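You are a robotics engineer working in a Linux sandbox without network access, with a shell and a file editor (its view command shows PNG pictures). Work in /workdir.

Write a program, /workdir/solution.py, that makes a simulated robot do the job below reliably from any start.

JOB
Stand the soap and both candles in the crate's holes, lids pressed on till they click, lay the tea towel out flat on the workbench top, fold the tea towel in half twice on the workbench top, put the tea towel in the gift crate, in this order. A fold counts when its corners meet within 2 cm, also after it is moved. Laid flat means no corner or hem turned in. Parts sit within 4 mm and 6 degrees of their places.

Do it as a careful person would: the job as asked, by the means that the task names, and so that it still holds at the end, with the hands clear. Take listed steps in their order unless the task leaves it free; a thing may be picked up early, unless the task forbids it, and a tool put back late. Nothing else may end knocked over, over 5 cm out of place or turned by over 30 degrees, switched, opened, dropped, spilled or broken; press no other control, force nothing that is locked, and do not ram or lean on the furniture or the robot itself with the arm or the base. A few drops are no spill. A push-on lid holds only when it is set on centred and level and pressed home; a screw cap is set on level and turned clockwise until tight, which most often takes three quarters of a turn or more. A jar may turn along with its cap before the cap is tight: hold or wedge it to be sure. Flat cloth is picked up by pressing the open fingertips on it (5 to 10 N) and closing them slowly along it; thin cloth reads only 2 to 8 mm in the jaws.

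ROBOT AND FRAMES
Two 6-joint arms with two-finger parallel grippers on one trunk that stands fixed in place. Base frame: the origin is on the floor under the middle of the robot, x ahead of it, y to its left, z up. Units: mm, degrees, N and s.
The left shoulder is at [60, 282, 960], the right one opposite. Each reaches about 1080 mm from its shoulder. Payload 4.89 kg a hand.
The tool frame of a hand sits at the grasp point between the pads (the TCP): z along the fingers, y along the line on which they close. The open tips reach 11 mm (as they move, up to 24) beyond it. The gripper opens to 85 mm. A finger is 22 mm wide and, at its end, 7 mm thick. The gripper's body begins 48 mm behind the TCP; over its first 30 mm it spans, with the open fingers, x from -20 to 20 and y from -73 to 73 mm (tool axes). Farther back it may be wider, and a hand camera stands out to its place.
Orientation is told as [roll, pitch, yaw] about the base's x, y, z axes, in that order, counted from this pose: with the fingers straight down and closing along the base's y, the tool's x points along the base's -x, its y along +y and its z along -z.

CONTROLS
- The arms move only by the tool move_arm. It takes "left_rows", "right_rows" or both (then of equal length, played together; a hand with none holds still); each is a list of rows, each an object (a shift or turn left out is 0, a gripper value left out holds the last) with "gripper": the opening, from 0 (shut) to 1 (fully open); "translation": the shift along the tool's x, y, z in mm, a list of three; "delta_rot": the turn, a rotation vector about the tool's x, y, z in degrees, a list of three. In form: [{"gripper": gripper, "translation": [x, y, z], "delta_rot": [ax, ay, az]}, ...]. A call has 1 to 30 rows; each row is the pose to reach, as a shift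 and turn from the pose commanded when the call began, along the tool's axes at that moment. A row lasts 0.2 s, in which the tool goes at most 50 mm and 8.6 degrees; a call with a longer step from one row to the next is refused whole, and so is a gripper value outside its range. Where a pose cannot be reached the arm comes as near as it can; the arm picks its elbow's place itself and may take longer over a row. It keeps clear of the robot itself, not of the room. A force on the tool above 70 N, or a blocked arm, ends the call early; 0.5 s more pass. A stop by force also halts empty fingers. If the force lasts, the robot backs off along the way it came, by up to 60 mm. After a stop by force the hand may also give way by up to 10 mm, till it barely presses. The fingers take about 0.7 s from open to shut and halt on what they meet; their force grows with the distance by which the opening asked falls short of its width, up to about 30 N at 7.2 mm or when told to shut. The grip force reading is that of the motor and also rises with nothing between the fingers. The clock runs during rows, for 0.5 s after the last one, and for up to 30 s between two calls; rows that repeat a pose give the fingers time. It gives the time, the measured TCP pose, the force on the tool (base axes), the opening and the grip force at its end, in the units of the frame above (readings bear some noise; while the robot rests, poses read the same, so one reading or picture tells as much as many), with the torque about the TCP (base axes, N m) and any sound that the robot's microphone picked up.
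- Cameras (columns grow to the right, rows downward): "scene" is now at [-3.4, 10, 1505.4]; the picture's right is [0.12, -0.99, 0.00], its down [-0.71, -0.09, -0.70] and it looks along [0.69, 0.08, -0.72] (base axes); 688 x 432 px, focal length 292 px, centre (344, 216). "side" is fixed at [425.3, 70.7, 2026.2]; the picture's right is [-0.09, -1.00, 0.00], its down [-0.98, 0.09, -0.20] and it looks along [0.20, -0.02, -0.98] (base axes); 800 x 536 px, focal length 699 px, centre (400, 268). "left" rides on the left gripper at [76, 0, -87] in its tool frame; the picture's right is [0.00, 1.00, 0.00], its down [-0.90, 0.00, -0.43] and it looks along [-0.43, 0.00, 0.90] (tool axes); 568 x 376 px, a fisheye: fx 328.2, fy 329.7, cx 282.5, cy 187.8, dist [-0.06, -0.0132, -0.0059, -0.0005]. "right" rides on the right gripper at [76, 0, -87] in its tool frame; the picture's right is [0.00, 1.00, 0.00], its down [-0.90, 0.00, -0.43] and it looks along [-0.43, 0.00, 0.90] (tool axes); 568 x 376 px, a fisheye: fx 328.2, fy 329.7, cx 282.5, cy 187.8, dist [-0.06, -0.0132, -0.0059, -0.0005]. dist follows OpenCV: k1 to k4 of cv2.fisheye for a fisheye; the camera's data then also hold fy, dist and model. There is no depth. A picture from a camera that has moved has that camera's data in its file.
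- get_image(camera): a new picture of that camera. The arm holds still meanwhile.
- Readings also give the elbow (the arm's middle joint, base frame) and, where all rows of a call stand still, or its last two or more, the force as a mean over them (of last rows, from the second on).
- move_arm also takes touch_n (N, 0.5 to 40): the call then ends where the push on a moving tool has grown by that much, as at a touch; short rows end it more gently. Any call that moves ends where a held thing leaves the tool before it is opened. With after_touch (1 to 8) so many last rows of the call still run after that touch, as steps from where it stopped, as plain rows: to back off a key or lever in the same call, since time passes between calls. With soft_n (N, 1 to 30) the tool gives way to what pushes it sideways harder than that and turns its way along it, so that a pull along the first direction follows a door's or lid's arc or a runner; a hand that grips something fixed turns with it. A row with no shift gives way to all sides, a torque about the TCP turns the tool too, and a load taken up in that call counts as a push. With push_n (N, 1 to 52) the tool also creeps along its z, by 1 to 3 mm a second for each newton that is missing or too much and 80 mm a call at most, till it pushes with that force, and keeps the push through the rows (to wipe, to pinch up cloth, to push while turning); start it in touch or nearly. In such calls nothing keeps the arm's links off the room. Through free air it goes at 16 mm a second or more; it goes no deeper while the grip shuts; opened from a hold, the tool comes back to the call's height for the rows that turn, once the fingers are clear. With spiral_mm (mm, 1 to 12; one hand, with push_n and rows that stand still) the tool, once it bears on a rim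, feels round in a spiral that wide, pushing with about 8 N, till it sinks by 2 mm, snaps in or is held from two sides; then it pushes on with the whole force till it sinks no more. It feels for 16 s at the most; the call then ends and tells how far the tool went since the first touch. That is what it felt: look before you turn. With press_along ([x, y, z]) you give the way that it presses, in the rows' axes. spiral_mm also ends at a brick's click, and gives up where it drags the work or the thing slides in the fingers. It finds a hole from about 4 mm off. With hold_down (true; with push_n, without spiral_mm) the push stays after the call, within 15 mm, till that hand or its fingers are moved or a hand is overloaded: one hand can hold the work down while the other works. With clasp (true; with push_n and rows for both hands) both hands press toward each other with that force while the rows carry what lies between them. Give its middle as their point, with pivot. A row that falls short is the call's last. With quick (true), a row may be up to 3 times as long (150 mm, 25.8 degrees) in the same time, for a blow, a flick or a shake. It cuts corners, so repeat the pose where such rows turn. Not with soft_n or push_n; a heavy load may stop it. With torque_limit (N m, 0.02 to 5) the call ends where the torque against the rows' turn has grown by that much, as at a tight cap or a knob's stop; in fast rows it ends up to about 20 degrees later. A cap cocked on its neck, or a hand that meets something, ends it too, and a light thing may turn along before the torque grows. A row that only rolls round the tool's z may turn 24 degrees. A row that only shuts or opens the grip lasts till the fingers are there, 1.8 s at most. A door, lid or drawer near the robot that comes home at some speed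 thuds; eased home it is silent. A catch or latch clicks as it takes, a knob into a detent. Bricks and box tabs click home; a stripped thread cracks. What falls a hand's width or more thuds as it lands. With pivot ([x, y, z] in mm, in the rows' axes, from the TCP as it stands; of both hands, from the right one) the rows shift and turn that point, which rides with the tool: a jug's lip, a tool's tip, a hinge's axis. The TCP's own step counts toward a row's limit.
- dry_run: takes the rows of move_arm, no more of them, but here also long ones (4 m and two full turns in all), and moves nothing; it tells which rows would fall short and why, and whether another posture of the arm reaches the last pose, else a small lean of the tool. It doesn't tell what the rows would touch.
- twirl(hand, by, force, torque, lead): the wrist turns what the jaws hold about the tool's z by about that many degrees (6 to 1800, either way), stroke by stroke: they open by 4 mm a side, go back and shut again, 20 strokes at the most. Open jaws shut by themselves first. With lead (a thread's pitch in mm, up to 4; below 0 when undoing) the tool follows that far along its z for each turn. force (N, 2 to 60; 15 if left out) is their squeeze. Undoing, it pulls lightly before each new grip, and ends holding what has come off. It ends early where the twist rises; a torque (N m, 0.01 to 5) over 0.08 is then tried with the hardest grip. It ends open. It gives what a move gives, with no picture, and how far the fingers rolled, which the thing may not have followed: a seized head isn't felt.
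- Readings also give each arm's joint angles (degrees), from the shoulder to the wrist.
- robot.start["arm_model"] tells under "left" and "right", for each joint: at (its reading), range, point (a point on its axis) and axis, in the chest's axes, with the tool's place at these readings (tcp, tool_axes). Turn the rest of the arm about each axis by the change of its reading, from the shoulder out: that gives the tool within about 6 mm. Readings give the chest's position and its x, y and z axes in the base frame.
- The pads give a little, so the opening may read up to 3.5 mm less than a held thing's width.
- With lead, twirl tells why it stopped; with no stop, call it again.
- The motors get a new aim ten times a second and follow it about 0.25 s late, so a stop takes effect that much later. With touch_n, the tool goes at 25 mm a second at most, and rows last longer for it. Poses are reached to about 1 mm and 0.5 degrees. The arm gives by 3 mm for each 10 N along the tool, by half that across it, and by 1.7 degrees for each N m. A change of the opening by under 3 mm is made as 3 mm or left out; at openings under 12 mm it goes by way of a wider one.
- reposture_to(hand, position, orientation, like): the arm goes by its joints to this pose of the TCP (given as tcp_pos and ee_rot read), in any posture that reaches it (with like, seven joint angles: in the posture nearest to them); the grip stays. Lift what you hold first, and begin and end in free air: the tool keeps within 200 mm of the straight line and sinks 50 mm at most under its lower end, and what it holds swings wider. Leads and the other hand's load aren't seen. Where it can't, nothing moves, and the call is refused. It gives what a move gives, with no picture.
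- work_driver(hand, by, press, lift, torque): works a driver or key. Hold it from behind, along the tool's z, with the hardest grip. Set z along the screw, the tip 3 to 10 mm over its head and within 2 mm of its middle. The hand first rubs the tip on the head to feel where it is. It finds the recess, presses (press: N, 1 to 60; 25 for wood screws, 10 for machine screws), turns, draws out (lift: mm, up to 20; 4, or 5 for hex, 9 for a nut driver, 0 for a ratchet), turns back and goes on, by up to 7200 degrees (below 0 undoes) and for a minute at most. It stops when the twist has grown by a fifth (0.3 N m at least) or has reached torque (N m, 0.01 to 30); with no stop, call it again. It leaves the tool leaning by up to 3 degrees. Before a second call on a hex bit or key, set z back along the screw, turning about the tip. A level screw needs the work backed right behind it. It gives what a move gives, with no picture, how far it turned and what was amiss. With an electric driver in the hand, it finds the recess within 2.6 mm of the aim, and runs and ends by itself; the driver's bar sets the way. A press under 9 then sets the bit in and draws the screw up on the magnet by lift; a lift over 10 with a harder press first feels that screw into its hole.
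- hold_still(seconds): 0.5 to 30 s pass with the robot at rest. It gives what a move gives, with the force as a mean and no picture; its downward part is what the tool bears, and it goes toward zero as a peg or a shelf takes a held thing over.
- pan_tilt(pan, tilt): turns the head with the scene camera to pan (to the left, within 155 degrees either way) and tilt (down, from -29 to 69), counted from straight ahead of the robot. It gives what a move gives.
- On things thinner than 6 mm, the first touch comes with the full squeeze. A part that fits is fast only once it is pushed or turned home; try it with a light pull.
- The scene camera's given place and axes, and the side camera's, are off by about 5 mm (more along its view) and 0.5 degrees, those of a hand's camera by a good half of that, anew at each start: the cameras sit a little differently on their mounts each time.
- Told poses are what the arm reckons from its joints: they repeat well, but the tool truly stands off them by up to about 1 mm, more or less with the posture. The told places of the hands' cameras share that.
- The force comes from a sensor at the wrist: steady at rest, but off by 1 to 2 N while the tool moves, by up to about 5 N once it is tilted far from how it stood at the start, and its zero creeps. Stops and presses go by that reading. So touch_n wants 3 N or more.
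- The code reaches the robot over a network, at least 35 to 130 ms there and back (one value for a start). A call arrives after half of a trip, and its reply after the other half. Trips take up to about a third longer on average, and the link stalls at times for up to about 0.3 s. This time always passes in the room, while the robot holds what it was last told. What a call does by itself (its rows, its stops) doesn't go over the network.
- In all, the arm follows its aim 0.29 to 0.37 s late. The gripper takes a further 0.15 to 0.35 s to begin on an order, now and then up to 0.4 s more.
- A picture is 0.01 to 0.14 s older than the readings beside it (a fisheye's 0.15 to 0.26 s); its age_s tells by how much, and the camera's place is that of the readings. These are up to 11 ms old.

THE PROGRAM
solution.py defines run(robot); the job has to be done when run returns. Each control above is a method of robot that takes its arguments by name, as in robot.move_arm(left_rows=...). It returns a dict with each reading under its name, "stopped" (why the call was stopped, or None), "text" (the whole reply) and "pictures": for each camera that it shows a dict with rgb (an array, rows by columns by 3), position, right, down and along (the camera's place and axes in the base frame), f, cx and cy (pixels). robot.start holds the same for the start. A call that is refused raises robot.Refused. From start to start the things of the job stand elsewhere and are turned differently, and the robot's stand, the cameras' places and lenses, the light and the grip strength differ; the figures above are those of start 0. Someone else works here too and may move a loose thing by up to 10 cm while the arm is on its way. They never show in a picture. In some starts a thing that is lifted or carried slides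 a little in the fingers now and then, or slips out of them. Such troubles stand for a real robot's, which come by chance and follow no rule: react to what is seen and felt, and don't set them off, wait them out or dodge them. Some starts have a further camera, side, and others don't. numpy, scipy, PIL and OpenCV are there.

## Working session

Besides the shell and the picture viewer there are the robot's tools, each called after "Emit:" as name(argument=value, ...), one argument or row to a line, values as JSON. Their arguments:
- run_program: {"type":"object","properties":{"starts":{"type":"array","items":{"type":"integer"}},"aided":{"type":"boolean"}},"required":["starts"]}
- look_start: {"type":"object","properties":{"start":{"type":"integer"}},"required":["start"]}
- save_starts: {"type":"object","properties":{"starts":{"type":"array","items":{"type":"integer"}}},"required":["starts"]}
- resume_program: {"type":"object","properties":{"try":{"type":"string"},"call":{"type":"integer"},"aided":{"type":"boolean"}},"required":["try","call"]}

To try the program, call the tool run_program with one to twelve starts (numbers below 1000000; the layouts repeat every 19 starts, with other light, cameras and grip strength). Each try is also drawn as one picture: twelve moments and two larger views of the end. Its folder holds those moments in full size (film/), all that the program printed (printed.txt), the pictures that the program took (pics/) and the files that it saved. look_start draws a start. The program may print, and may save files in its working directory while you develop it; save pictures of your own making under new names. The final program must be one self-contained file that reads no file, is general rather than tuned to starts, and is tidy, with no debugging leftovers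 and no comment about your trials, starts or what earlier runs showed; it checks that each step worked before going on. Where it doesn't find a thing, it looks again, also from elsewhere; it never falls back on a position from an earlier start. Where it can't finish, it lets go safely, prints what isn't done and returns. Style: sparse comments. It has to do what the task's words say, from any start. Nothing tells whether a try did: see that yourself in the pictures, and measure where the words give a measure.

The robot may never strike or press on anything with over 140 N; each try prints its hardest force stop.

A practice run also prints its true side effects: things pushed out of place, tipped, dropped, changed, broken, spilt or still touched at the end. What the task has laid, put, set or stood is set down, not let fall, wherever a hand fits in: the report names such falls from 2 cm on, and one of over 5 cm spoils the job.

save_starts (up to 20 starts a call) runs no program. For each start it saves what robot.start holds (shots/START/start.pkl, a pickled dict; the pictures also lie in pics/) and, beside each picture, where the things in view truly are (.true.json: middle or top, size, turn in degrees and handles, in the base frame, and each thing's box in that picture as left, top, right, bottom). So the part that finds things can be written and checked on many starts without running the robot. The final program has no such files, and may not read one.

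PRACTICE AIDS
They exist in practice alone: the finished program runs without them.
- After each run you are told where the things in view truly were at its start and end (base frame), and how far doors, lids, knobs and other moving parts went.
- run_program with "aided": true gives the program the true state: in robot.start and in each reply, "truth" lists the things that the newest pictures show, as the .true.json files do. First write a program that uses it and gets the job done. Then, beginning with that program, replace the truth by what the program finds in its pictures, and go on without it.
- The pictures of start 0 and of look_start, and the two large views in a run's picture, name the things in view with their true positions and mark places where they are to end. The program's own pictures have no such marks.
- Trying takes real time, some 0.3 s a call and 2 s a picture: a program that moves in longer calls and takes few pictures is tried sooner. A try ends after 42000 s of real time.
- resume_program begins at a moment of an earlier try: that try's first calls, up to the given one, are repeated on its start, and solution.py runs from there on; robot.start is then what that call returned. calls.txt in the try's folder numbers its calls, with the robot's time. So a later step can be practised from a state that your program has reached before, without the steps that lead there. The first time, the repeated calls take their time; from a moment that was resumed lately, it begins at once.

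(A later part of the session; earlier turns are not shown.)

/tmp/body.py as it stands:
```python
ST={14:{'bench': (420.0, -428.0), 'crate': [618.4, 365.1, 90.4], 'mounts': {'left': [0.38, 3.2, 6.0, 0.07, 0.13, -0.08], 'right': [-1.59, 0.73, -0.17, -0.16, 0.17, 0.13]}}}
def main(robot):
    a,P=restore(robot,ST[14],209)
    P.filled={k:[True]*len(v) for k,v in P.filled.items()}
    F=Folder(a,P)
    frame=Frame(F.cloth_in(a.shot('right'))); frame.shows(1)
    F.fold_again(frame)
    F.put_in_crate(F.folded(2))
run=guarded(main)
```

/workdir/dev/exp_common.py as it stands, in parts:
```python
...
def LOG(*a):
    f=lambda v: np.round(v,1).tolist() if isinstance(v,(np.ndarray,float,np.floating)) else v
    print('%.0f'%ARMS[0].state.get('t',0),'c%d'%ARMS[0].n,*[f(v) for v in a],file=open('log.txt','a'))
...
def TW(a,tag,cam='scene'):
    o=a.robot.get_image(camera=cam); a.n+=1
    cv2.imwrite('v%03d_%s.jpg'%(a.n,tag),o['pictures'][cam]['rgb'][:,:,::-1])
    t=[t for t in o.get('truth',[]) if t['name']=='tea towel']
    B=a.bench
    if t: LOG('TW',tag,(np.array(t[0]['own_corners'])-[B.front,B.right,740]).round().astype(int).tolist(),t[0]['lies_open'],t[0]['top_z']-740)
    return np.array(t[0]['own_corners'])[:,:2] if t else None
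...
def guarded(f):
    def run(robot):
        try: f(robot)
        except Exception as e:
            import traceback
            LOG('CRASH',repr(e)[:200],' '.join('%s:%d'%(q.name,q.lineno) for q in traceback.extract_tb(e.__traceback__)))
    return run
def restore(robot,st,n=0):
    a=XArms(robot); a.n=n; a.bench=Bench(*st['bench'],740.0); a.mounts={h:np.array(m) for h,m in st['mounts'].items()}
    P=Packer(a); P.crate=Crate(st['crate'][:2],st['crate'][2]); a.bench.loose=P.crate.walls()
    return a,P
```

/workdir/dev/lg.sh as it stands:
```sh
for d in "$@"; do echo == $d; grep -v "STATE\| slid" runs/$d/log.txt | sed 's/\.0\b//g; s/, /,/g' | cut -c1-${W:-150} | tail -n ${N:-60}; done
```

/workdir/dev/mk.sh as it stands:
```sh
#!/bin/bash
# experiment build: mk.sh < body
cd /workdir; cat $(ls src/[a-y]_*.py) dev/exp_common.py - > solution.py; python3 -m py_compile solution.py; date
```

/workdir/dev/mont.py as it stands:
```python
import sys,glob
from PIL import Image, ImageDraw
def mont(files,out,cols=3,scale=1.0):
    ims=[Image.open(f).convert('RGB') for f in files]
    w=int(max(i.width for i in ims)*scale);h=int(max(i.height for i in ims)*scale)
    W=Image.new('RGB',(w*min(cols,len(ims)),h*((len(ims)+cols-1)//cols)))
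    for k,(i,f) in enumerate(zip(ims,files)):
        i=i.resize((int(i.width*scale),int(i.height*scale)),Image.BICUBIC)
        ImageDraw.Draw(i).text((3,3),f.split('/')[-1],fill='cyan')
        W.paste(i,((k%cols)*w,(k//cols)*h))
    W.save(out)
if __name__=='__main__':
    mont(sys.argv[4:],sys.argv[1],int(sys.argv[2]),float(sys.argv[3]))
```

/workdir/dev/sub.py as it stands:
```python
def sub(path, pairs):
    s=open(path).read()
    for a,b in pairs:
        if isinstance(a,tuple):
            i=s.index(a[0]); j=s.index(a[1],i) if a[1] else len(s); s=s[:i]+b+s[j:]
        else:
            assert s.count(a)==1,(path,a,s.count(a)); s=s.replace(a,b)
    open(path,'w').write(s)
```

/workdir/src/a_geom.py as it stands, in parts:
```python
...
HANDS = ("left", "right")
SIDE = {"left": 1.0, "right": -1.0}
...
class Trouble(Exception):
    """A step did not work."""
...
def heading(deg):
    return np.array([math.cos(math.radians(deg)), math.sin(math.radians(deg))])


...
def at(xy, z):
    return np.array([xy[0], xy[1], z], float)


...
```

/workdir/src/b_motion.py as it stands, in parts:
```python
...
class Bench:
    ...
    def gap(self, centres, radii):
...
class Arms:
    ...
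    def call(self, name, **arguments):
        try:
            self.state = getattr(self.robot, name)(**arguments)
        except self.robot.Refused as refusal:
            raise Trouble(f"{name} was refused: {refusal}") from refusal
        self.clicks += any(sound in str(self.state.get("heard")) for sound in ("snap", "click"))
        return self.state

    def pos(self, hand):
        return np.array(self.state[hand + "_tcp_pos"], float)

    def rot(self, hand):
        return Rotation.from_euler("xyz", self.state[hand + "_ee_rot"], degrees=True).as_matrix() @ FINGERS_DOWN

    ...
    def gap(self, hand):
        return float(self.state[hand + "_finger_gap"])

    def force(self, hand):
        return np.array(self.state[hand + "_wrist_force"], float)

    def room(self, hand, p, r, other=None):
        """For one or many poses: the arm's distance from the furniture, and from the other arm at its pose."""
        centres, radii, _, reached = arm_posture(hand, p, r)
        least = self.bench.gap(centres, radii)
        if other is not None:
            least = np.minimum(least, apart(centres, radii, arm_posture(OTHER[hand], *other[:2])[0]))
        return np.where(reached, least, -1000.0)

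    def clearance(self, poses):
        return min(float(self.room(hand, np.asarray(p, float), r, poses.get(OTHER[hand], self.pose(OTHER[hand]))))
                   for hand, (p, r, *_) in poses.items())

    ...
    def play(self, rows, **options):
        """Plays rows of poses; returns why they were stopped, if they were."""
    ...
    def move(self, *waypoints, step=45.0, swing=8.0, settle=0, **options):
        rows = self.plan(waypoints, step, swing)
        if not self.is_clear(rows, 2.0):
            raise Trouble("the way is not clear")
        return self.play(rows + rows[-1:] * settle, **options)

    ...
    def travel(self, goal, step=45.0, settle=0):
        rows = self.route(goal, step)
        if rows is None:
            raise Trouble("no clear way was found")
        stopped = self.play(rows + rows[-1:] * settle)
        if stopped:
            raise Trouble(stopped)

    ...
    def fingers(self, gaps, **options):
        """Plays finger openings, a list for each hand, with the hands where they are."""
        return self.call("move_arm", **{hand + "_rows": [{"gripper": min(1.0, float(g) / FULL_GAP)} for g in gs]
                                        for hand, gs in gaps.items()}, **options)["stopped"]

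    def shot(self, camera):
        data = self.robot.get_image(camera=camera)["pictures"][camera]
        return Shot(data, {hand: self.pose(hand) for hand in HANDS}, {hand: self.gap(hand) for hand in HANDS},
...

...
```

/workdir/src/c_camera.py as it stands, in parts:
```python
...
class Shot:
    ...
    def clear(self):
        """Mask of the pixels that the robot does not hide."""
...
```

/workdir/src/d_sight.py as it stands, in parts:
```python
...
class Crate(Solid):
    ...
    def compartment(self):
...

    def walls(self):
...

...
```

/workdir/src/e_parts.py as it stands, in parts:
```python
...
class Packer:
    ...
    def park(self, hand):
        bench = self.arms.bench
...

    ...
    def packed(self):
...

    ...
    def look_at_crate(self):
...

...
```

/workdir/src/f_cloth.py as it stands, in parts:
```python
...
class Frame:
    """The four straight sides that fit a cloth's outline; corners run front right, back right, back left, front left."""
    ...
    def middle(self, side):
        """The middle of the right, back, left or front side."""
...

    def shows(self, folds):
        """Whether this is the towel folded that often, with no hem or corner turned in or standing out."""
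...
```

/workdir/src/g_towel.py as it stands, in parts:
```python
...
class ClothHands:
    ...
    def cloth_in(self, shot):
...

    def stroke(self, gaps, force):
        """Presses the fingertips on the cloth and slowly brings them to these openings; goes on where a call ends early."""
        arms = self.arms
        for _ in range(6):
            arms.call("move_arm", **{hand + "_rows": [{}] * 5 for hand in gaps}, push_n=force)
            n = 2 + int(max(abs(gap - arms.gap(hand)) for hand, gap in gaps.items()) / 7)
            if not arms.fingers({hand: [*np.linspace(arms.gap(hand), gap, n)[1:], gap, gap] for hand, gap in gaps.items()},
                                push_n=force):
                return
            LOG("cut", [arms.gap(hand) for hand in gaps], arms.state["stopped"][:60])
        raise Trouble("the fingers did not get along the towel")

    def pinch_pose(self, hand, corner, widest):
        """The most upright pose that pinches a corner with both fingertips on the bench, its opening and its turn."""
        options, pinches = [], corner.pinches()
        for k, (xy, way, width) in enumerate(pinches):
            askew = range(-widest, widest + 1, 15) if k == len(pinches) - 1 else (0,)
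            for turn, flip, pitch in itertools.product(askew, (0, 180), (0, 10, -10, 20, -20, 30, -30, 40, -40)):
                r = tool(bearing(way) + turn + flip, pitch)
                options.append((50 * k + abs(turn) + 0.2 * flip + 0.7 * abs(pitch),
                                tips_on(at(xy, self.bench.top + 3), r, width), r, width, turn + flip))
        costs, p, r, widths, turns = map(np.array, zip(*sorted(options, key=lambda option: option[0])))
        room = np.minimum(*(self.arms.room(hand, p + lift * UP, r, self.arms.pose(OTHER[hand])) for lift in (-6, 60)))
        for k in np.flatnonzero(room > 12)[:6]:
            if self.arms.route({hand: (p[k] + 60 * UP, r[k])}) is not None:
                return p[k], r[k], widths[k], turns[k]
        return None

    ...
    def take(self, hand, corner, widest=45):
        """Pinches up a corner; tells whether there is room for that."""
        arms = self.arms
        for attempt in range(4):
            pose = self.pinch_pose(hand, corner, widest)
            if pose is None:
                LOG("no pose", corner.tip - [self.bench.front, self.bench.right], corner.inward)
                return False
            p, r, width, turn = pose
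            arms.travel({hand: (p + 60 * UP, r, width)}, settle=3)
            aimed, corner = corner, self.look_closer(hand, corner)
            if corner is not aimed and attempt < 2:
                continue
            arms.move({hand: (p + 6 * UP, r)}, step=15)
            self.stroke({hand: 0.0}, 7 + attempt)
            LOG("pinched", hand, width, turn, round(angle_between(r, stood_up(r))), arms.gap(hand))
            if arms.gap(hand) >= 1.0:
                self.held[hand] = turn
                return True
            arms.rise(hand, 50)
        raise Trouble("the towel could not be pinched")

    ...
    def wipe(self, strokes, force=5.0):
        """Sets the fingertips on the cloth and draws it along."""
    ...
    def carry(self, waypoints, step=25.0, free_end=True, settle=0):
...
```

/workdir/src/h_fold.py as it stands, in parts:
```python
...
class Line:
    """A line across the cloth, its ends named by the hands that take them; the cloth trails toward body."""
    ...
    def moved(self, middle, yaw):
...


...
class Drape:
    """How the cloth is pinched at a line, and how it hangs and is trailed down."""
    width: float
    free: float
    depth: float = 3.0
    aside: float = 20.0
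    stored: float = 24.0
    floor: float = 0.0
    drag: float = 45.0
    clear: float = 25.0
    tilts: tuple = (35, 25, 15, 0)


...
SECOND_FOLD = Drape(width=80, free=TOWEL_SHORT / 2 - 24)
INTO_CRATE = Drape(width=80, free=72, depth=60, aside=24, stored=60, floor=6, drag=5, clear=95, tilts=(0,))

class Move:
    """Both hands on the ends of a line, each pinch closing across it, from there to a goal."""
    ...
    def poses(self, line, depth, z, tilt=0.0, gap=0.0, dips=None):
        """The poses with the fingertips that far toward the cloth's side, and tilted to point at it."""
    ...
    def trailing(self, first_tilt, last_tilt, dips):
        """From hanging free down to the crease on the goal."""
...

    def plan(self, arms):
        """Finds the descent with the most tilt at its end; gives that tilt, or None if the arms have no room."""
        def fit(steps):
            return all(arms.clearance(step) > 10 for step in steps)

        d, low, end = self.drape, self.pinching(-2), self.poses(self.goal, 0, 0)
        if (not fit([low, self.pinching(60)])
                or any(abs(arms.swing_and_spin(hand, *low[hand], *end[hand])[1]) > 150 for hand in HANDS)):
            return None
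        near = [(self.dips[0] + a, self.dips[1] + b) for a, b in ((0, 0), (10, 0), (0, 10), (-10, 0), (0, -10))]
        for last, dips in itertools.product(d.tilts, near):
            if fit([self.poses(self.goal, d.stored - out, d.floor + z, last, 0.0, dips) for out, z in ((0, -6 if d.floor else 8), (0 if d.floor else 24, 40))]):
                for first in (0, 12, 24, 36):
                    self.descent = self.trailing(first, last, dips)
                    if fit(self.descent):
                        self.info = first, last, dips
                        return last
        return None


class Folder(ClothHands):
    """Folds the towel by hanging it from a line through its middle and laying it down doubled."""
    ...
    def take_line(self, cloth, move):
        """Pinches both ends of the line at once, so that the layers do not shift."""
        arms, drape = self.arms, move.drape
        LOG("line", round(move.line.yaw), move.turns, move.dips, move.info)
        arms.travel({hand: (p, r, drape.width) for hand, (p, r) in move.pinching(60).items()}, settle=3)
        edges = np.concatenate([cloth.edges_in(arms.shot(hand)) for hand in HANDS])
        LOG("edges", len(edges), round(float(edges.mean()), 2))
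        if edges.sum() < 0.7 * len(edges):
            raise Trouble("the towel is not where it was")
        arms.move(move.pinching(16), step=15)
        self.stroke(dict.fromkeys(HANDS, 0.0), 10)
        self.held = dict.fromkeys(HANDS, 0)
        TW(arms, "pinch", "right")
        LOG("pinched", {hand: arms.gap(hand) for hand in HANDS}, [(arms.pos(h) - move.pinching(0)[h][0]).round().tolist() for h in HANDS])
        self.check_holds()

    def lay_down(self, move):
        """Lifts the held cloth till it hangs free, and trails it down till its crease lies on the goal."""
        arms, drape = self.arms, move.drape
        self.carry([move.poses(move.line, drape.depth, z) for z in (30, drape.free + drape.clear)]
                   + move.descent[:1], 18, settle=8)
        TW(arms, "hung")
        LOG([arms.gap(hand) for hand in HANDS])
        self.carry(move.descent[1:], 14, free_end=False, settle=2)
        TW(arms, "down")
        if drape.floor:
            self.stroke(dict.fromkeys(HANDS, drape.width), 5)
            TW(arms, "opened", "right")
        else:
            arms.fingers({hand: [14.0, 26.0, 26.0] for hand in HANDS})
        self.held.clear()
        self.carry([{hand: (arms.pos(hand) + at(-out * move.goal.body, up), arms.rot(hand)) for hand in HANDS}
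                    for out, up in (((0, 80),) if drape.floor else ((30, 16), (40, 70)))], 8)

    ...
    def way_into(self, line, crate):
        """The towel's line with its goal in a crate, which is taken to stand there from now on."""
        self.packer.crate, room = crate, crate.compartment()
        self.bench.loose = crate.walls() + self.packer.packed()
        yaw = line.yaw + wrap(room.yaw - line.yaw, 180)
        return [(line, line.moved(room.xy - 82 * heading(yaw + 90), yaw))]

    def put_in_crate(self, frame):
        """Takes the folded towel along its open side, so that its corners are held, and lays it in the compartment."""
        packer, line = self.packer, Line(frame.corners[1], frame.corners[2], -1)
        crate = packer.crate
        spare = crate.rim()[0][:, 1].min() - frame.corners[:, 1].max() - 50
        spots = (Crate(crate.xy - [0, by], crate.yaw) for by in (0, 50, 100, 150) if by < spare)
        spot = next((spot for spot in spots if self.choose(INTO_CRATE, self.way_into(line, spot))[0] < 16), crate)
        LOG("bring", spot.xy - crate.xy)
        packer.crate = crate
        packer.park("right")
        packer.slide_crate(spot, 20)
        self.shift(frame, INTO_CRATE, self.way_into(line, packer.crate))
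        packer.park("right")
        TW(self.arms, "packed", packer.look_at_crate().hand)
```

```bash
cd /workdir; d=$(ls runs | tail -1); W=200 bash dev/lg.sh $d; cd dev; python3 mont.py ../viz/m.png 3 0.8 $(ls ../runs/$d/v*.jpg | tail -6)
```

```text
== 037_start14
468 c210 frame [14.7,253] [330.3,240.2,327.8,243] skew 2.4 stray 5.8 blunt 6.2
471 c212 line 90 (0,0) (0,0) (0,35,(0,0))
476 c215 edges 1049 1
491 c219 TW pinch [[56,257,7],[53,260,1],[310,257,1],[310,256,3]] 0.4 34
491 c219 pinched {'left': 7.6,'right': 8.5} [[-1,-0,14],[1,1,14]]
498 c221 TW hung [[274,213,34],[283,217,30],[299,210,29],[309,212,32]] 0.1 190
498 c221 [4.4,4.4]
503 c223 TW down [[225,213,1],[233,217,1],[235,210,2],[234,212,4]] 0.2 36
516 c229 TW survey [[225,213,1],[233,217,1],[235,211,2],[235,213,4]] 0.3 17
516 c229 frame [72.5,202.7] [166.4,240.6,169.4,247.6] skew 7 stray 2.8 blunt 3
516 c229 bring [0,0]
525 c234 line 89 (0,0) (0,0) (0,0,(0,-10))
530 c237 edges 687 0.9
541 c241 TW pinch [[203,213,1],[207,217,1],[212,213,3],[203,212,5]] 0.2 38
541 c241 pinched {'left': 8.7,'right': 15.2} [[1,-1,17],[0,0,16]]
552 c244 TW hung [[187,692,136],[195,697,136],[197,691,136],[194,688,151]] 0.1 200
552 c244 [8.5,14.7]
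557 c246 TW down [[254,696,7],[258,699,7],[259,693,7],[279,687,9]] 0.2 52
565 c249 TW opened [[235,694,7],[255,695,7],[259,690,7],[297,686,7]] 0.2 37
577 c254 TW packed [[235,693,7],[256,695,7],[259,689,7],[297,686,7]] 0.2 37
```

View /workdir/viz/m.png

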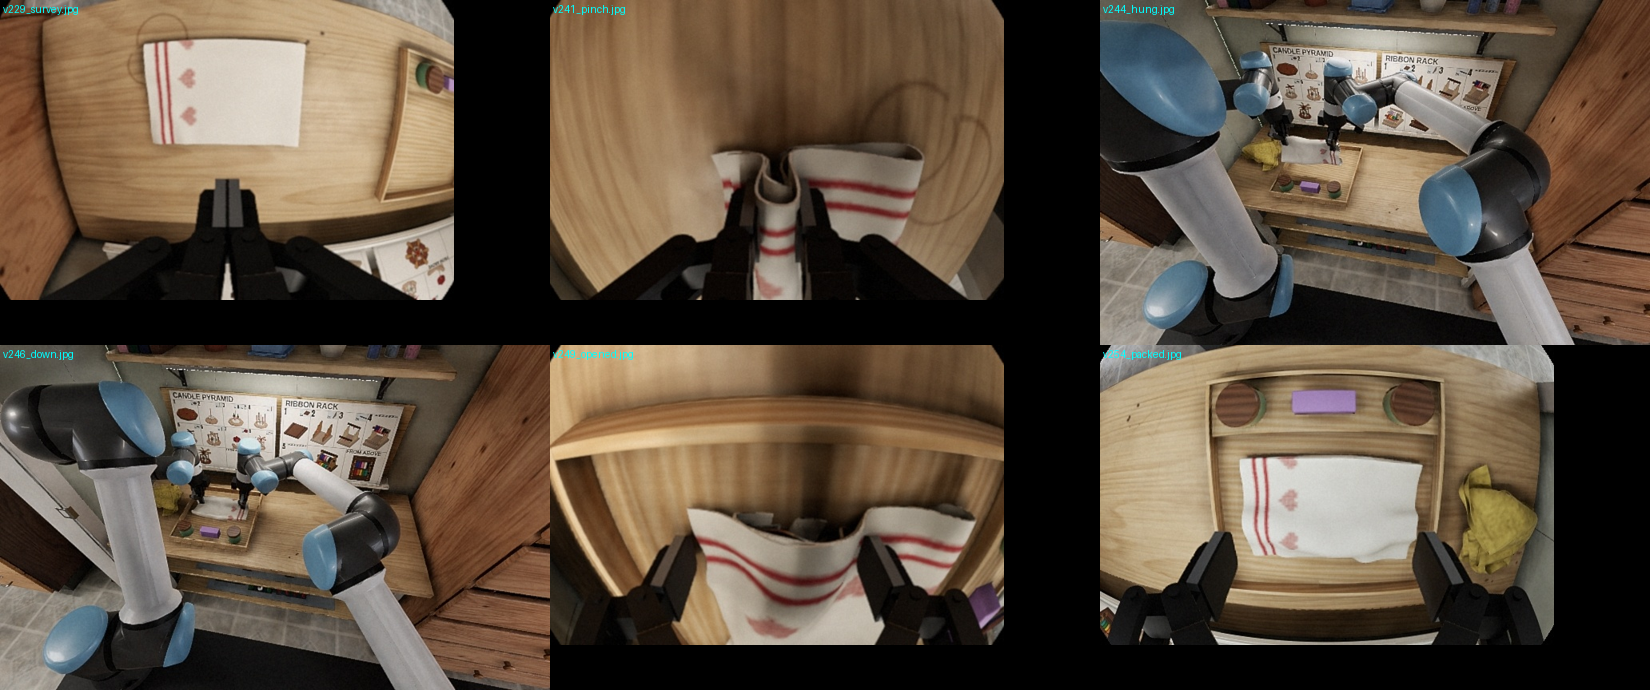

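```bash
cd /workdir/dev; python3 - <<'EOF'
from sub import sub
sub('../src/g_towel.py',[
(("    def stroke(self, gaps, force):","    def pinch_pose("),'''    def stroke(self, hands, gap, force, still=(0.0, 0.0)):
        """Presses the fingertips on the cloth and slowly brings them to an opening; the finger toward still stays put."""
        arms = self.arms
        for _ in range(6):
            arms.call("move_arm", **{hand + "_rows": [{}] * 5 for hand in hands}, push_n=force)
            n = 2 + int(max(abs(gap - arms.gap(hand)) for hand in hands) / 7)
            rows = [{hand: (arms.pos(hand) + at(still, 0) * share * (arms.gap(hand) - gap) / 2, arms.rot(hand),
                            gap + (1 - share) * (arms.gap(hand) - gap)) for hand in hands}
                    for share in [*np.linspace(0, 1, n)[1:], 1, 1]]
            if not arms.play(rows, push_n=force):
                return
            LOG("cut", [arms.gap(hand) for hand in hands], arms.state["stopped"][:60])
        raise Trouble("the fingers did not get along the towel")

'''),
("self.stroke({hand: 0.0}, 7 + attempt)","self.stroke([hand], 0.0, 7 + attempt)"),
])
sub('../src/h_fold.py',[
("    aside: float = 20.0\n","    shift: float = 0.0\n    aside: float = 20.0\n"),
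("Drape(width=80, free=72, depth=60, aside=24, stored=60, floor=6, drag=5, clear=95, tilts=(0,))","Drape(width=76, free=76, depth=52, shift=38, aside=24, stored=90, floor=6, drag=12, clear=95, tilts=(0,))"),
("self.stroke(dict.fromkeys(HANDS, 0.0), 10)","self.stroke(HANDS, 0.0, 10, move.line.body * drape.shift / (drape.width / 2))"),
("self.stroke(dict.fromkeys(HANDS, drape.width), 5)","self.stroke(HANDS, drape.width, 5, move.goal.body)"),
("move.poses(move.line, drape.depth, z)","move.poses(move.line, drape.depth + drape.shift, z)"),
("(0 if d.floor else 24, 40))","(d.shift or 24, 40))"),
("line.moved(room.xy - 82 * heading(yaw + 90), yaw)","line.moved(room.xy + 88 * heading(yaw + 90), yaw)"),
("Takes the folded towel along its open side, so that its corners are held, and lays it in the compartment.","Takes the folded towel beside its second crease, and lays it in the compartment."),
("Line(frame.corners[1], frame.corners[2], -1)","Line(frame.corners[0], frame.corners[3])"),
])
EOF
cd ..; bash dev/mk.sh < /tmp/body.py; sed -n 200,382p src/e_parts.py
```

```text
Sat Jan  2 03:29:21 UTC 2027
        arms, hand = self.arms, self.HAND
        p, r = grasp.pose(part.xy, part.top, grasp.start)
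        arms.travel({hand: (p + 55 * UP, r, grasp.opening)}, settle=3)
        seen = copy.copy(part)
        if seen.snap(arms.shot(hand), (5, 3, 2)) < 0.3 or dist(seen.xy, part.xy) > 5:
            raise Trouble(f"the {part.kind} is not where it was")
        part.xy = (part.xy + seen.xy) / 2
        p, r = grasp.pose(part.xy, part.top, grasp.start)
        if arms.move({hand: (p + 30 * UP, r)}, {hand: (p, r)}, step=5, touch_n=6):
            raise Trouble(f"something is in the way of the {part.kind}")
        arms.fingers({hand: [max(0.0, grasp.width - 12)] * 3})
        if abs(arms.gap(hand) - grasp.width) > 4:
            arms.fingers({hand: [grasp.opening] * 2})
            raise Trouble(f"the {part.kind} was missed")

    def carry(self, part, grasp, goal, r, stop):
        """Takes the held part low over everything on its way, to stop that far above where it is to stand."""
        arms, hand = self.arms, self.HAND
        p0, r0 = arms.pose(hand)
        p1 = grasp.pose(goal.xy, goal.top, r)[0]
        way = np.linspace(p0[:2], p1[:2], 30)
        reach = part.radius + np.linalg.norm(part.half) + 12
        clear = max([Crate.INSERT] + [solid.top for solid in arms.bench.loose if solid is not part
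                                      and solid.beside(way).min() < reach]) + 12
        z = max(p1[2] + max(stop, clear - (goal.top - goal.height)), p0[2])
        arms.move({hand: (at(p0, z), r0)}, {hand: (at(p1, z), r)}, {hand: (p1 + stop * UP, r)},
                  step=18, swing=6, settle=3)
        if abs(arms.gap(hand) - grasp.width) > 4:
            raise Trouble(f"the {part.kind} slipped out")

    def transfer(self, part, k):
        arms, hand, lid = self.arms, self.HAND, part.kind == "lid"
        depth = 7.0 if lid else Crate.INSERT - Crate.FLOOR
        grasp = self.choose_grasp(part, self.seated(part.kind, k))
        self.pick(part, grasp)
        home, yaw, clicks = self.crate.local(part.xy), self.crate.yaw, arms.clicks
        for _ in range(2):
            r = turned(UP, self.crate.yaw - yaw) @ grasp.end
            self.carry(part, grasp, self.seated(part.kind, k), r, depth + 10)
            aim = self.aim(part, grasp, k, depth + 10)
            if aim is not None:
                break
            arms.rise(hand, 90)
            arms.call("hold_still", seconds=0.5)
            self.see_crate(arms.shot(hand))
        if aim is None or not self.insert(*grasp.pose(aim, self.seated(part.kind, k).top, r), depth):
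            back = copy.copy(part)
            back.xy = self.crate.place(home) if self.crate.beside(self.crate.place(home)) < 0 else part.xy
            self.carry(part, grasp, back, turned(UP, self.crate.yaw - yaw) @ grasp.start, 16)
            raise Trouble(f"the {part.kind} did not go in")
        arms.fingers({hand: [grasp.width + 12] * 2})
        arms.rise(hand, 40)
        self.filled[part.kind][k] = True
        arms.bench.loose = self.crate.walls() + self.packed() + [p for p in self.parts if p is not part]
        if lid:
            self.clicked[k] = arms.clicks > clicks
            self.press_lid(k)

    def aim(self, part, grasp, k, above):
        """The seat's middle after a look from right above it, or None if the crate is not where it was."""
        shot, seat = self.arms.shot(self.HAND), self.seated(part.kind, k)
        held = Part(part.kind, seat.xy, seat.yaw, Part.SEATS[part.kind] + above)
        for solid in (held, *self.packed(), *[p for p in self.parts if p is not part]):
            shot.hide(solid.hull())
        crate = copy.copy(self.crate)
        agreeing = crate.snap(shot, (3, 2))
        seen = crate.place(self.crate.local(seat.xy))
        LOG("aim", part.kind, agreeing, seen - seat.xy, crate.yaw - self.crate.yaw)
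        if agreeing < 22:
            return None
        return (seat.xy + seen) / 2 if agreeing > 45 else seat.xy

    def insert(self, p, r, depth):
        arms, hand = self.arms, self.HAND

        def short():
            return arms.pos(hand)[2] - p[2]

        arms.move({hand: (p + (depth + 5) * UP, r)}, {hand: (p - 4 * UP, r)}, step=2.5, touch_n=5)
        LOG("touch", short())
        if short() > 1.5:
            arms.press(hand, 9)
            LOG("press", short())
        if 3 < short() < depth - 6:
            arms.press(hand, 14, 8, soft_n=3)
            LOG("soft", short())
        if 3 < short() < depth + 5:
            arms.press(hand, 11, 3, spiral_mm=3.5)
            LOG("spiral", short())
        return short() <= 3

    def press_lid(self, k):
        arms, hand = self.arms, self.HAND
        now = bearing(arms.rot(hand)[:2, 1]) - 90
        for pitch, yaw in ((pitch, yaw) for pitch in (0, 10, 20, 30) for yaw in (now, 0, -30, 30, -60, 60)):
            r = tool(yaw, pitch)
            p = tips_on(at(self.crate.holes()[k].xy, self.seated("lid", k).top), r, 0.0)
            if min(arms.clearance({hand: (p + lift * UP, r)}) for lift in (-3, 25)) > 6:
                break
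        else:
            raise Trouble("there is no room to press a lid")
        arms.travel({hand: (p + 22 * UP, r, 0.0)}, settle=3)
        clicks = arms.clicks
        if not arms.lower(hand, 27, 5):
            raise Trouble("no lid was felt on the candle")
        for force in (26, 40, 52):
            arms.press(hand, force, 9)
            LOG("lid", force, arms.pos(hand)[2] - p[2], arms.state.get("heard"))
            if self.clicked[k] or arms.clicks > clicks:
                self.clicked[k] = True
                break
        arms.rise(hand, 40)

    def look_at_crate(self):
        for yaw, away in ((0, 330), (-60, 400), (60, 400)):
            shot = self.arms.look(self.HAND, at(self.crate.xy, Crate.INSERT), away, yaw)
            if shot is not None and self.see_crate(shot):
                self.arms.bench.loose = self.crate.walls() + self.packed()
                return shot
        raise Trouble("the crate was not seen")

    def left_limit(self):
        """How far to the left of the crate the bench is bare."""
        bench, start = self.arms.bench, self.crate.rim()[0][:, 1].max() + 10
        shot = self.arms.look(self.HAND, [bench.front + 180, min(start + 60, bench.left - 230), bench.top], 360, 0, gap=0)
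        if shot is None or start > bench.left - 60:
            return start
        view = TopView(shot, (bench.front + 15, start), (bench.front + 350, bench.left - 20), bench.top + 10, 2.0)
        r, g, b = np.moveaxis(view.logs(3.0), -1, 0)
        red, yellow = (v - np.median(v[:, :15][view.seen[:, :15]]) for v in (r - g, g - b))
        taken = opened(view.seen & (abs(red - 0.75 * yellow) > 0.13), 3)
        return view.y[taken].min() if taken.any() else bench.left - 60

    def make_room(self, width):
        """Slides the crate aside till that much of the bench is free to the right of it, and sets it square."""
        bench, crate = self.arms.bench, self.crate
        yaw = -90.0 if abs(wrap(crate.yaw + 90)) < 105 else 90.0
        if abs(wrap(crate.yaw - yaw)) < 10 and crate.rim()[0][:, 1].min() > bench.right + width - 15:
            return
        limit = self.left_limit() - 18
        y = min(limit - 153, max(crate.xy[1], bench.right + width + 153))
        self.turning_spot = np.array([bench.front + 180, min(y, limit - 218)])
        LOG("room", limit - bench.right, y - crate.xy[1], wrap(yaw - crate.yaw))
        self.slide_crate(Crate((min(crate.xy[0], bench.front + 200), y), yaw), 14)

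    def slide_crate(self, goal, within):
        arms, hand = self.arms, self.HAND
        for _ in range(4):
            self.look_at_crate()
            crate, turn = self.crate, wrap(goal.yaw - self.crate.yaw)
            LOG("slide", goal.xy - crate.xy, turn)
            if dist(crate.xy, goal.xy) + 2.5 * abs(turn) < within:
                return
            pivot = self.turning_spot if abs(turn) > 20 else min(crate.xy, goal.xy, key=lambda xy: xy[1])
            turns = np.linspace(0, turn, 2 + int(abs(turn) / 12))
            stages = [crate, *(Crate(pivot, crate.yaw + by) for by in turns), Crate(goal.xy, crate.yaw + turn)]
            arms.bench.loose = []
            holds = []
            for spot, along in (((150, -20), 90), ((-150, -20), 90), ((0, -149), 0), ((90, -149), 0), ((-90, -149), 0),
                                ((150, -100), 90), ((-150, -100), 90)):
                for flip in (0, 180):
                    path = [{hand: (at(c.place(spot), BENCH_TOP + 38), tool(c.yaw + along + flip))} for c in stages]
                    room = min(map(arms.clearance, path[:1] + arms.plan(path[1:], start=path[0])))
                    lever = abs(normal(unit(goal.xy - crate.xy)) @ (crate.place(spot) - crate.xy))
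                    if room > 10 and abs(arms.swing_and_spin(hand, *path[0][hand], *path[-1][hand])[1]) < 130:
                        holds.append((lever + 0.2 * abs(wrap(crate.yaw + along + flip)), len(holds), path))
            if not holds:
                raise Trouble("the crate cannot be taken hold of")
            path = min(holds)[2]
            p, r = path[0][hand]
            arms.travel({hand: (p + 60 * UP, r, 30.0)})
            if not arms.move({hand: (p + 24 * UP, r)}, path[0], step=5, touch_n=6):
                arms.fingers({hand: [0.0] * 3})
                if 2.5 < arms.gap(hand) < 10:
                    arms.move(*path[1:], step=8, swing=2.5, settle=2)
                    yaw = crate.yaw + wrap(bearing(arms.rot(hand)[:, 1]) - bearing(r[:, 1]))
                    self.crate = Crate(Crate(arms.pos(hand)[:2], yaw).place(-crate.local(p)), yaw)
                    LOG("slid", arms.force(hand), arms.gap(hand))
                arms.fingers({hand: [26.0] * 2})
            arms.rise(hand, 70)
        self.look_at_crate()
```

Emit:
resume_program(
  try="032_start14",
  call=209,
  aided=true,
)

```text
start 14: the program ran to its end; ended at 570 s after 45 calls; force stops 0; side effects: none; picture: runs/038_start14/film.png
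truly, at the start (base frame, mm): green potted candle middle [626.0, 171.0, 770.0], turned 86.0 degrees; green potted candle middle [638.0, 354.0, 770.0], turned 86.0 degrees; purple soap bar middle [659.0, 261.0, 770.0], turned 94.0 degrees; wooden candle lid middle [724.0, 186.0, 756.0], turned 86.0 degrees; wooden candle lid middle [734.0, 326.0, 756.0], turned 86.0 degrees; tea towel middle [684.0, -299.0, 765.0], its own corners [[678.0, -331.0, 741.0], [769.0, -223.0, 741.0], [653.0, -237.0, 763.0], [548.0, -383.0, 741.0]], 18% lying open; workbench top top [648.0, 160.0, 740.0], turned -90.0 degrees; gift crate top [679.0, 259.0, 746.0], turned 86.0 degrees; ribbon rack leaflet middle [851.0, -60.0, 991.0], turned -90.0 degrees; gift crate middle [644.0, 262.0, 756.0], turned 86.0 degrees; candle pyramid leaflet middle [851.0, 380.0, 991.0], turned -90.0 degrees
truly, at the end (base frame, mm): green potted candle middle [509.0, 266.0, 770.0], turned 90.0 degrees; green potted candle middle [507.0, 461.0, 770.0], turned 105.0 degrees; purple soap bar middle [508.0, 362.0, 770.0], turned 90.0 degrees; wooden candle lid middle [509.0, 266.0, 797.0], turned 90.0 degrees; wooden candle lid middle [507.0, 461.0, 797.0], turned 89.0 degrees; tea towel middle [665.0, 375.0, 756.0], its own corners [[729.0, 275.0, 747.0], [733.0, 272.0, 749.0], [737.0, 265.0, 750.0], [738.0, 268.0, 751.0]], 21% lying open; workbench top top [648.0, 160.0, 740.0], turned -90.0 degrees; gift crate top [653.0, 364.0, 746.0], turned 90.0 degrees; gift crate middle [618.0, 364.0, 756.0], turned 90.0 degrees; candle pyramid leaflet middle [851.0, 380.0, 991.0], turned -90.0 degrees; yellow baby t-shirt middle [678.0, 650.0, 763.0], its own corners (two of the hem, then the upper outer ends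) [[734.0, 601.0, 775.0], [582.0, 600.0, 742.0], [664.0, 746.0, 741.0], [753.0, 618.0, 767.0]], the middle of its top edge [745.0, 605.0, 742.0], 25% lying open
```

```bash
cd /workdir; d=$(ls runs | tail -1); W=200 bash dev/lg.sh $d; cd dev; python3 mont.py ../viz/m.png 3 0.8 $(ls ../runs/$d/v*.jpg | tail -6)
```

```text
== 038_start14
468 c210 frame [14.7,253] [330.3,240.2,327.8,243] skew 2.4 stray 5.8 blunt 6.2
471 c212 line 90 (0,0) (0,0) (0,35,(0,0))
476 c215 edges 1049 1
491 c219 TW pinch [[56,257,7],[53,260,1],[309,255,1],[310,256,3]] 0.4 35
491 c219 pinched {'left': 7.6,'right': 8.5} [[0,-1,14],[0,1,14]]
497 c221 TW hung [[274,212,36],[283,219,30],[302,209,30],[307,212,32]] 0.1 190
497 c221 [3.7,4.4]
502 c223 TW down [[224,215,1],[233,219,1],[235,209,2],[235,212,4]] 0.2 36
515 c229 TW survey [[224,215,1],[233,219,1],[235,209,2],[235,212,4]] 0.3 22
515 c229 frame [71.9,203.4] [168,242.2,165.7,244.1] skew 13.5 stray 4.3 blunt 6.1
515 c229 bring [0,0]
524 c234 line 88 (0,0) (0,0) (24,0,(0,-10))
530 c237 edges 722 1
537 c241 TW pinch [[229,216,1],[237,221,1],[241,211,2],[241,214,4]] 0.2 41
537 c241 pinched {'left': 7.6,'right': 8.1} [[38,-2,14],[37,-0,14]]
548 c244 TW hung [[336,706,98],[349,709,102],[357,702,103],[362,710,112]] 0.1 207
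548 c244 [7.1,8.1]
553 c246 TW down [[309,704,7],[313,700,8],[318,693,8],[318,696,10]] 0.2 58
558 c249 TW opened [[309,703,7],[313,700,9],[317,693,10],[318,696,11]] 0.2 49
569 c254 TW packed [[309,703,7],[313,700,9],[317,693,10],[318,696,11]] 0.2 49
```

View /workdir/viz/m.png

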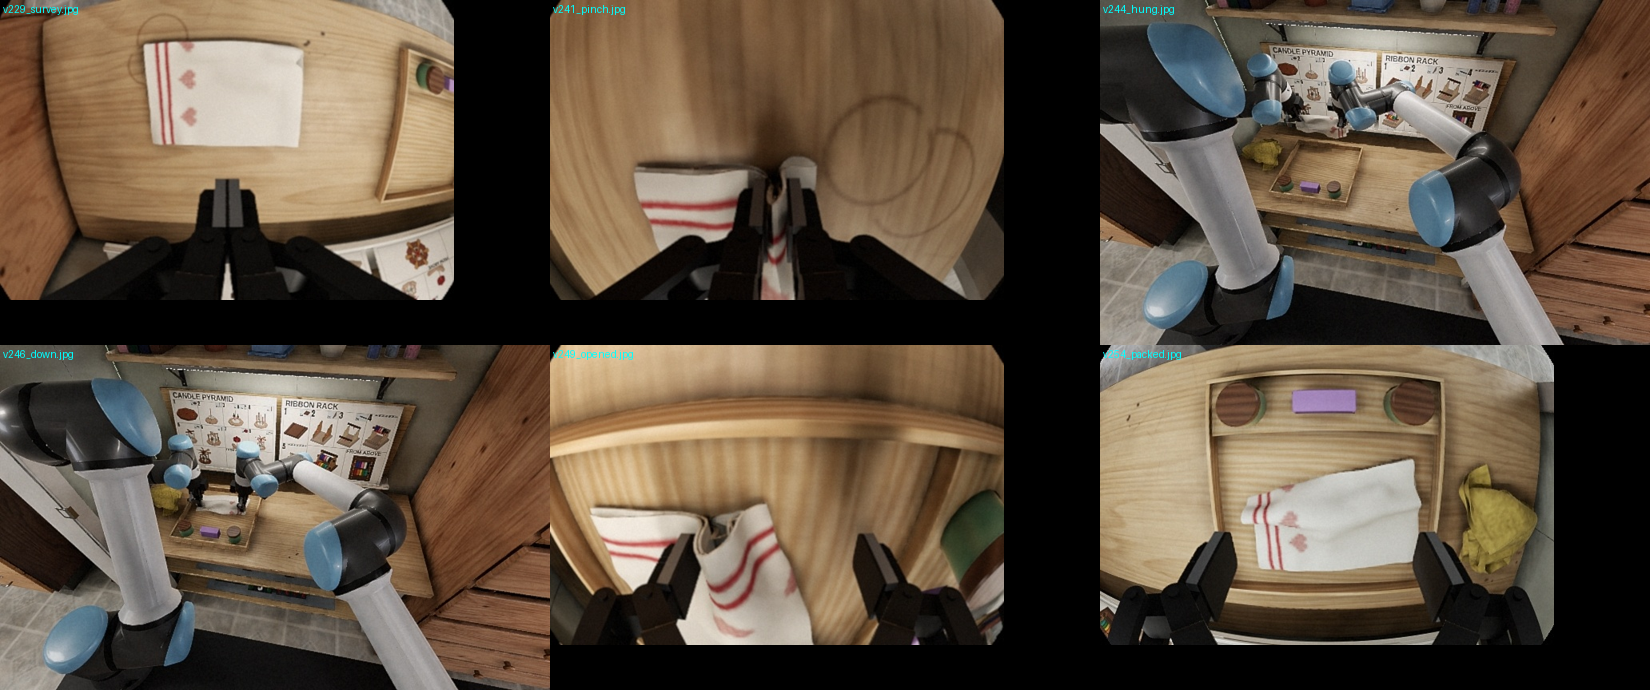

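```bash
cd /workdir/dev; python3 - <<'EOF'
from sub import sub
sub('../src/h_fold.py',[
("Drape(width=76, free=76, depth=52, shift=38, aside=24, stored=90,","Drape(width=70, free=70, depth=61, shift=35, aside=24, stored=96,"),
("self.stroke(HANDS, drape.width, 5, move.goal.body)","self.stroke(HANDS, drape.width, 9, move.goal.body)"),
('        TW(arms, "down")\n','        TW(arms, "down", "right")\n'),
('        TW(arms, "hung")\n','        TW(arms, "hung", "right")\n'),
])
EOF
cd ..; sed -i 's/^    frame=Frame.*/    frame=Frame(F.cloth_in(a.shot("right")))/; s/^    F.fold_again(frame)/    if frame.shows(1): F.fold_again(frame); frame=F.folded(2)/; s/F.put_in_crate(F.folded(2))/F.put_in_crate(frame)/' /tmp/body.py;  bash dev/mk.sh < /tmp/body.py
```

```text
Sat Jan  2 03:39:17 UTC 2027
```

Emit:
resume_program(
  try="038_start14",
  call=229,
  aided=true,
)

```text
start 14: the program ran to its end; ended at 569 s after 26 calls; force stops 0; side effects: none; picture: runs/039_start14/film.png
truly, at the start (base frame, mm): green potted candle middle [626.0, 171.0, 770.0], turned 86.0 degrees; green potted candle middle [638.0, 354.0, 770.0], turned 86.0 degrees; purple soap bar middle [659.0, 261.0, 770.0], turned 94.0 degrees; wooden candle lid middle [724.0, 186.0, 756.0], turned 86.0 degrees; wooden candle lid middle [734.0, 326.0, 756.0], turned 86.0 degrees; tea towel middle [684.0, -299.0, 765.0], its own corners [[678.0, -331.0, 741.0], [769.0, -223.0, 741.0], [653.0, -237.0, 763.0], [548.0, -383.0, 741.0]], 18% lying open; workbench top top [648.0, 160.0, 740.0], turned -90.0 degrees; gift crate top [679.0, 259.0, 746.0], turned 86.0 degrees; ribbon rack leaflet middle [851.0, -60.0, 991.0], turned -90.0 degrees; gift crate middle [644.0, 262.0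, 756.0], turned 86.0 degrees; candle pyramid leaflet middle [851.0, 380.0, 991.0], turned -90.0 degrees
truly, at the end (base frame, mm): green potted candle middle [509.0, 266.0, 770.0], turned 90.0 degrees; green potted candle middle [507.0, 461.0, 770.0], turned 105.0 degrees; purple soap bar middle [508.0, 362.0, 770.0], turned 90.0 degrees; wooden candle lid middle [509.0, 266.0, 797.0], turned 90.0 degrees; wooden candle lid middle [507.0, 461.0, 797.0], turned 89.0 degrees; tea towel middle [677.0, 372.0, 758.0], its own corners [[746.0, 271.0, 747.0], [730.0, 266.0, 748.0], [733.0, 258.0, 748.0], [737.0, 262.0, 749.0]], 17% lying open; workbench top top [648.0, 160.0, 740.0], turned -90.0 degrees; gift crate top [653.0, 364.0, 746.0], turned 90.0 degrees; gift crate middle [618.0, 364.0, 756.0], turned 90.0 degrees; candle pyramid leaflet middle [851.0, 380.0, 991.0], turned -90.0 degrees; yellow baby t-shirt middle [678.0, 650.0, 763.0], its own corners (two of the hem, then the upper outer ends) [[734.0, 601.0, 775.0], [582.0, 600.0, 742.0], [664.0, 746.0, 741.0], [753.0, 618.0, 767.0]], the middle of its top edge [745.0, 605.0, 742.0], 25% lying open
```

```bash
cd /workdir; d=$(ls runs | tail -1); W=200 bash dev/lg.sh $d; cd dev; python3 mont.py ../viz/m.png 3 0.8 $(ls ../runs/$d/v*.jpg | tail -6)
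```

```text
== 039_start14
516 c210 frame [71.6,203.4] [168.1,242.4,165.5,244] skew 13.6 stray 4.1 blunt 5.9
516 c210 bring [0,0]
525 c215 line 88 (0,0) (0,0) (24,0,(0,-10))
530 c218 edges 612 0.9
538 c222 TW pinch [[239,217,1],[235,219,3],[235,210,3],[236,210,5]] 0.2 38
538 c222 pinched {'left': 7.6,'right': 8.5} [[35,-2,12],[35,-0,13]]
549 c225 TW hung [[333,702,90],[356,706,113],[364,699,117],[366,702,120]] 0.1 201
549 c225 [7.1,8.1]
554 c227 TW down [[322,700,7],[305,696,12],[307,688,13],[310,692,16]] 0.2 57
558 c230 TW opened [[326,699,7],[310,694,8],[312,686,8],[316,690,9]] 0.2 51
569 c235 TW packed [[326,699,7],[310,694,8],[313,686,8],[317,690,9]] 0.2 52
```

View /workdir/viz/m.png

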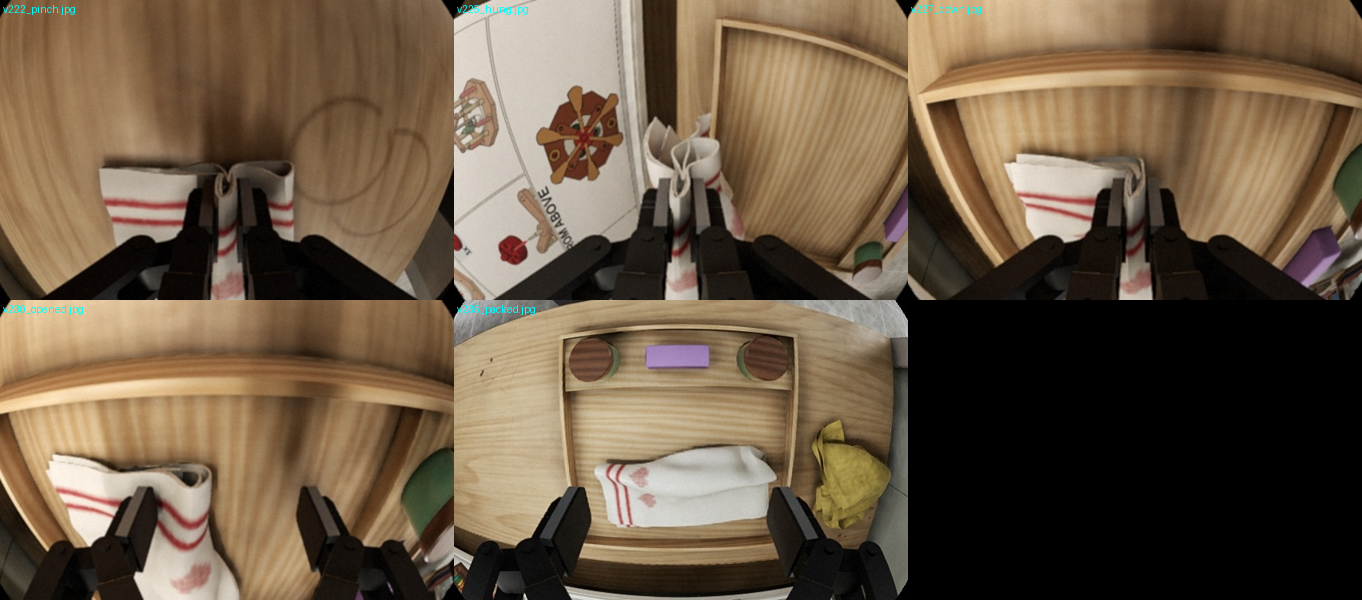

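```bash
cd /workdir; cat > /tmp/body.py <<'EOF'
ST={14:{'bench': (420.0, -428.0), 'crate': [618.4, 365.1, 90.4], 'mounts': {'left': [0.38, 3.2, 6.0, 0.07, 0.13, -0.08], 'right': [-1.59, 0.73, -0.17, -0.16, 0.17, 0.13]}}}
def main(robot):
    a,P=restore(robot,ST[14],229)
    P.filled={k:[True]*len(v) for k,v in P.filled.items()}
    F=Folder(a,P); f=a.bench.front
    frame=Frame(F.cloth_in(a.shot('right'))); frame.shows(2)
    line=Line(frame.corners[0],frame.corners[3]); L=32
    edge=line.moved([f-L,line.middle[1]],90)
    spot=lambda l,h: l.ends[h]-SIDE[h]*25*l.way+58*l.body
    F.wipe({h:(spot(line,h),spot(edge,h)) for h in HANDS},5)
    TW(a,'dragged','right')
    room=P.crate.compartment(); a.bench.loose=P.crate.walls()+P.packed()
    goal=edge.moved(room.xy+78*heading(room.yaw+90),room.yaw)
    drape=Drape(width=80,free=140,depth=26,aside=26,stored=26,floor=6,drag=18,clear=70)
    move=Move(drape,edge,goal,(0,0),(0,0))
    T=35; c,s=heading(T)
    def low(d,z,g): return {h:(p,r,g) for h,(p,r) in move.poses(edge,d+g/2*c,z+g/2*s,T,g).items()}
    LOG([round(a.clearance(q)) for q in (low(12,40,85),low(12,-36,85),low(26,-36,85),low(26,2,8))])
    a.travel(low(10,50,85),settle=3); TW(a,'above','right')
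    a.move(low(10,-34,85),low(L-6,-34,85),step=10,settle=1); TW(a,'under','right')
    a.move(low(L-6,3,85),step=5,settle=2); TW(a,'raised','right')
    rows=[low(L-6,3,g) for g in np.linspace(85,8,12)]+[{h:(p,r,0) for h,(p,r,g) in low(L-6,3,8).items()}]*3
    LOG(a.play(rows),[a.gap(h) for h in HANDS],[a.force(h).round().tolist() for h in HANDS]); TW(a,'pinch','right')
    F.held=dict.fromkeys(HANDS,0)
    for last in (35,25,15,0):
        for dips in ((0,0),(0,-10),(0,-20)):
            LOG(last,dips,[round(a.clearance(q)) for q in move.trailing(12,last,dips)])
    dips=(0,-10); desc=move.trailing(24,0,dips)
    F.carry([move.poses(edge,d,z,t) for d,z,t in ((30,30,30),(110,170,10),(130,215,10))]+desc[:1],18,settle=8)
    TW(a,'hung','right'); LOG([a.gap(h) for h in HANDS])
    F.carry(desc[1:],14,free_end=False,settle=2); TW(a,'down','right')
    a.fingers({h:[14.0,26.0,26.0] for h in HANDS}); F.held.clear()
    F.carry([{h:(a.pos(h)+at(-out*goal.body,up),a.rot(h)) for h in HANDS} for out,up in ((26,8),(30,70))],8)
    P.park('right'); TW(a,'packed',P.look_at_crate().hand)
run=guarded(main)
EOF
bash dev/mk.sh < /tmp/body.py
```

```text
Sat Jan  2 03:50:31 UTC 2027
```

Emit:
resume_program(
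  try="038_start14",
  call=229,
  aided=true,
)

```text
start 14: the program ran to its end; ended at 577 s after 26 calls; force stops 1, the hardest at 79 N; side effects: none; picture: runs/040_start14/film.png
truly, at the start (base frame, mm): green potted candle middle [626.0, 171.0, 770.0], turned 86.0 degrees; green potted candle middle [638.0, 354.0, 770.0], turned 86.0 degrees; purple soap bar middle [659.0, 261.0, 770.0], turned 94.0 degrees; wooden candle lid middle [724.0, 186.0, 756.0], turned 86.0 degrees; wooden candle lid middle [734.0, 326.0, 756.0], turned 86.0 degrees; tea towel middle [684.0, -299.0, 765.0], its own corners [[678.0, -331.0, 741.0], [769.0, -223.0, 741.0], [653.0, -237.0, 763.0], [548.0, -383.0, 741.0]], 18% lying open; workbench top top [648.0, 160.0, 740.0], turned -90.0 degrees; gift crate top [679.0, 259.0, 746.0], turned 86.0 degrees; ribbon rack leaflet middle [851.0, -60.0, 991.0], turned -90.0 degrees; gift crate middle [644.0, 262.0, 756.0], turned 86.0 degrees; candle pyramid leaflet middle [851.0, 380.0, 991.0], turned -90.0 degrees
truly, at the end (base frame, mm): green potted candle middle [509.0, 266.0, 770.0], turned 90.0 degrees; green potted candle middle [507.0, 461.0, 770.0], turned 105.0 degrees; purple soap bar middle [508.0, 362.0, 770.0], turned 90.0 degrees; wooden candle lid middle [509.0, 266.0, 797.0], turned 90.0 degrees; wooden candle lid middle [507.0, 461.0, 797.0], turned 89.0 degrees; tea towel middle [620.0, 377.0, 754.0], its own corners [[702.0, 274.0, 747.0], [706.0, 281.0, 749.0], [709.0, 274.0, 750.0], [685.0, 269.0, 752.0]], 23% lying open; workbench top top [648.0, 160.0, 740.0], turned -90.0 degrees; gift crate top [653.0, 364.0, 746.0], turned 90.0 degrees; gift crate middle [618.0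, 364.0, 756.0], turned 90.0 degrees; candle pyramid leaflet middle [851.0, 380.0, 991.0], turned -90.0 degrees; yellow baby t-shirt middle [678.0, 650.0, 763.0], its own corners (two of the hem, then the upper outer ends) [[734.0, 601.0, 775.0], [582.0, 600.0, 742.0], [664.0, 746.0, 741.0], [753.0, 618.0, 767.0]], the middle of its top edge [745.0, 605.0, 742.0], 25% lying open
```

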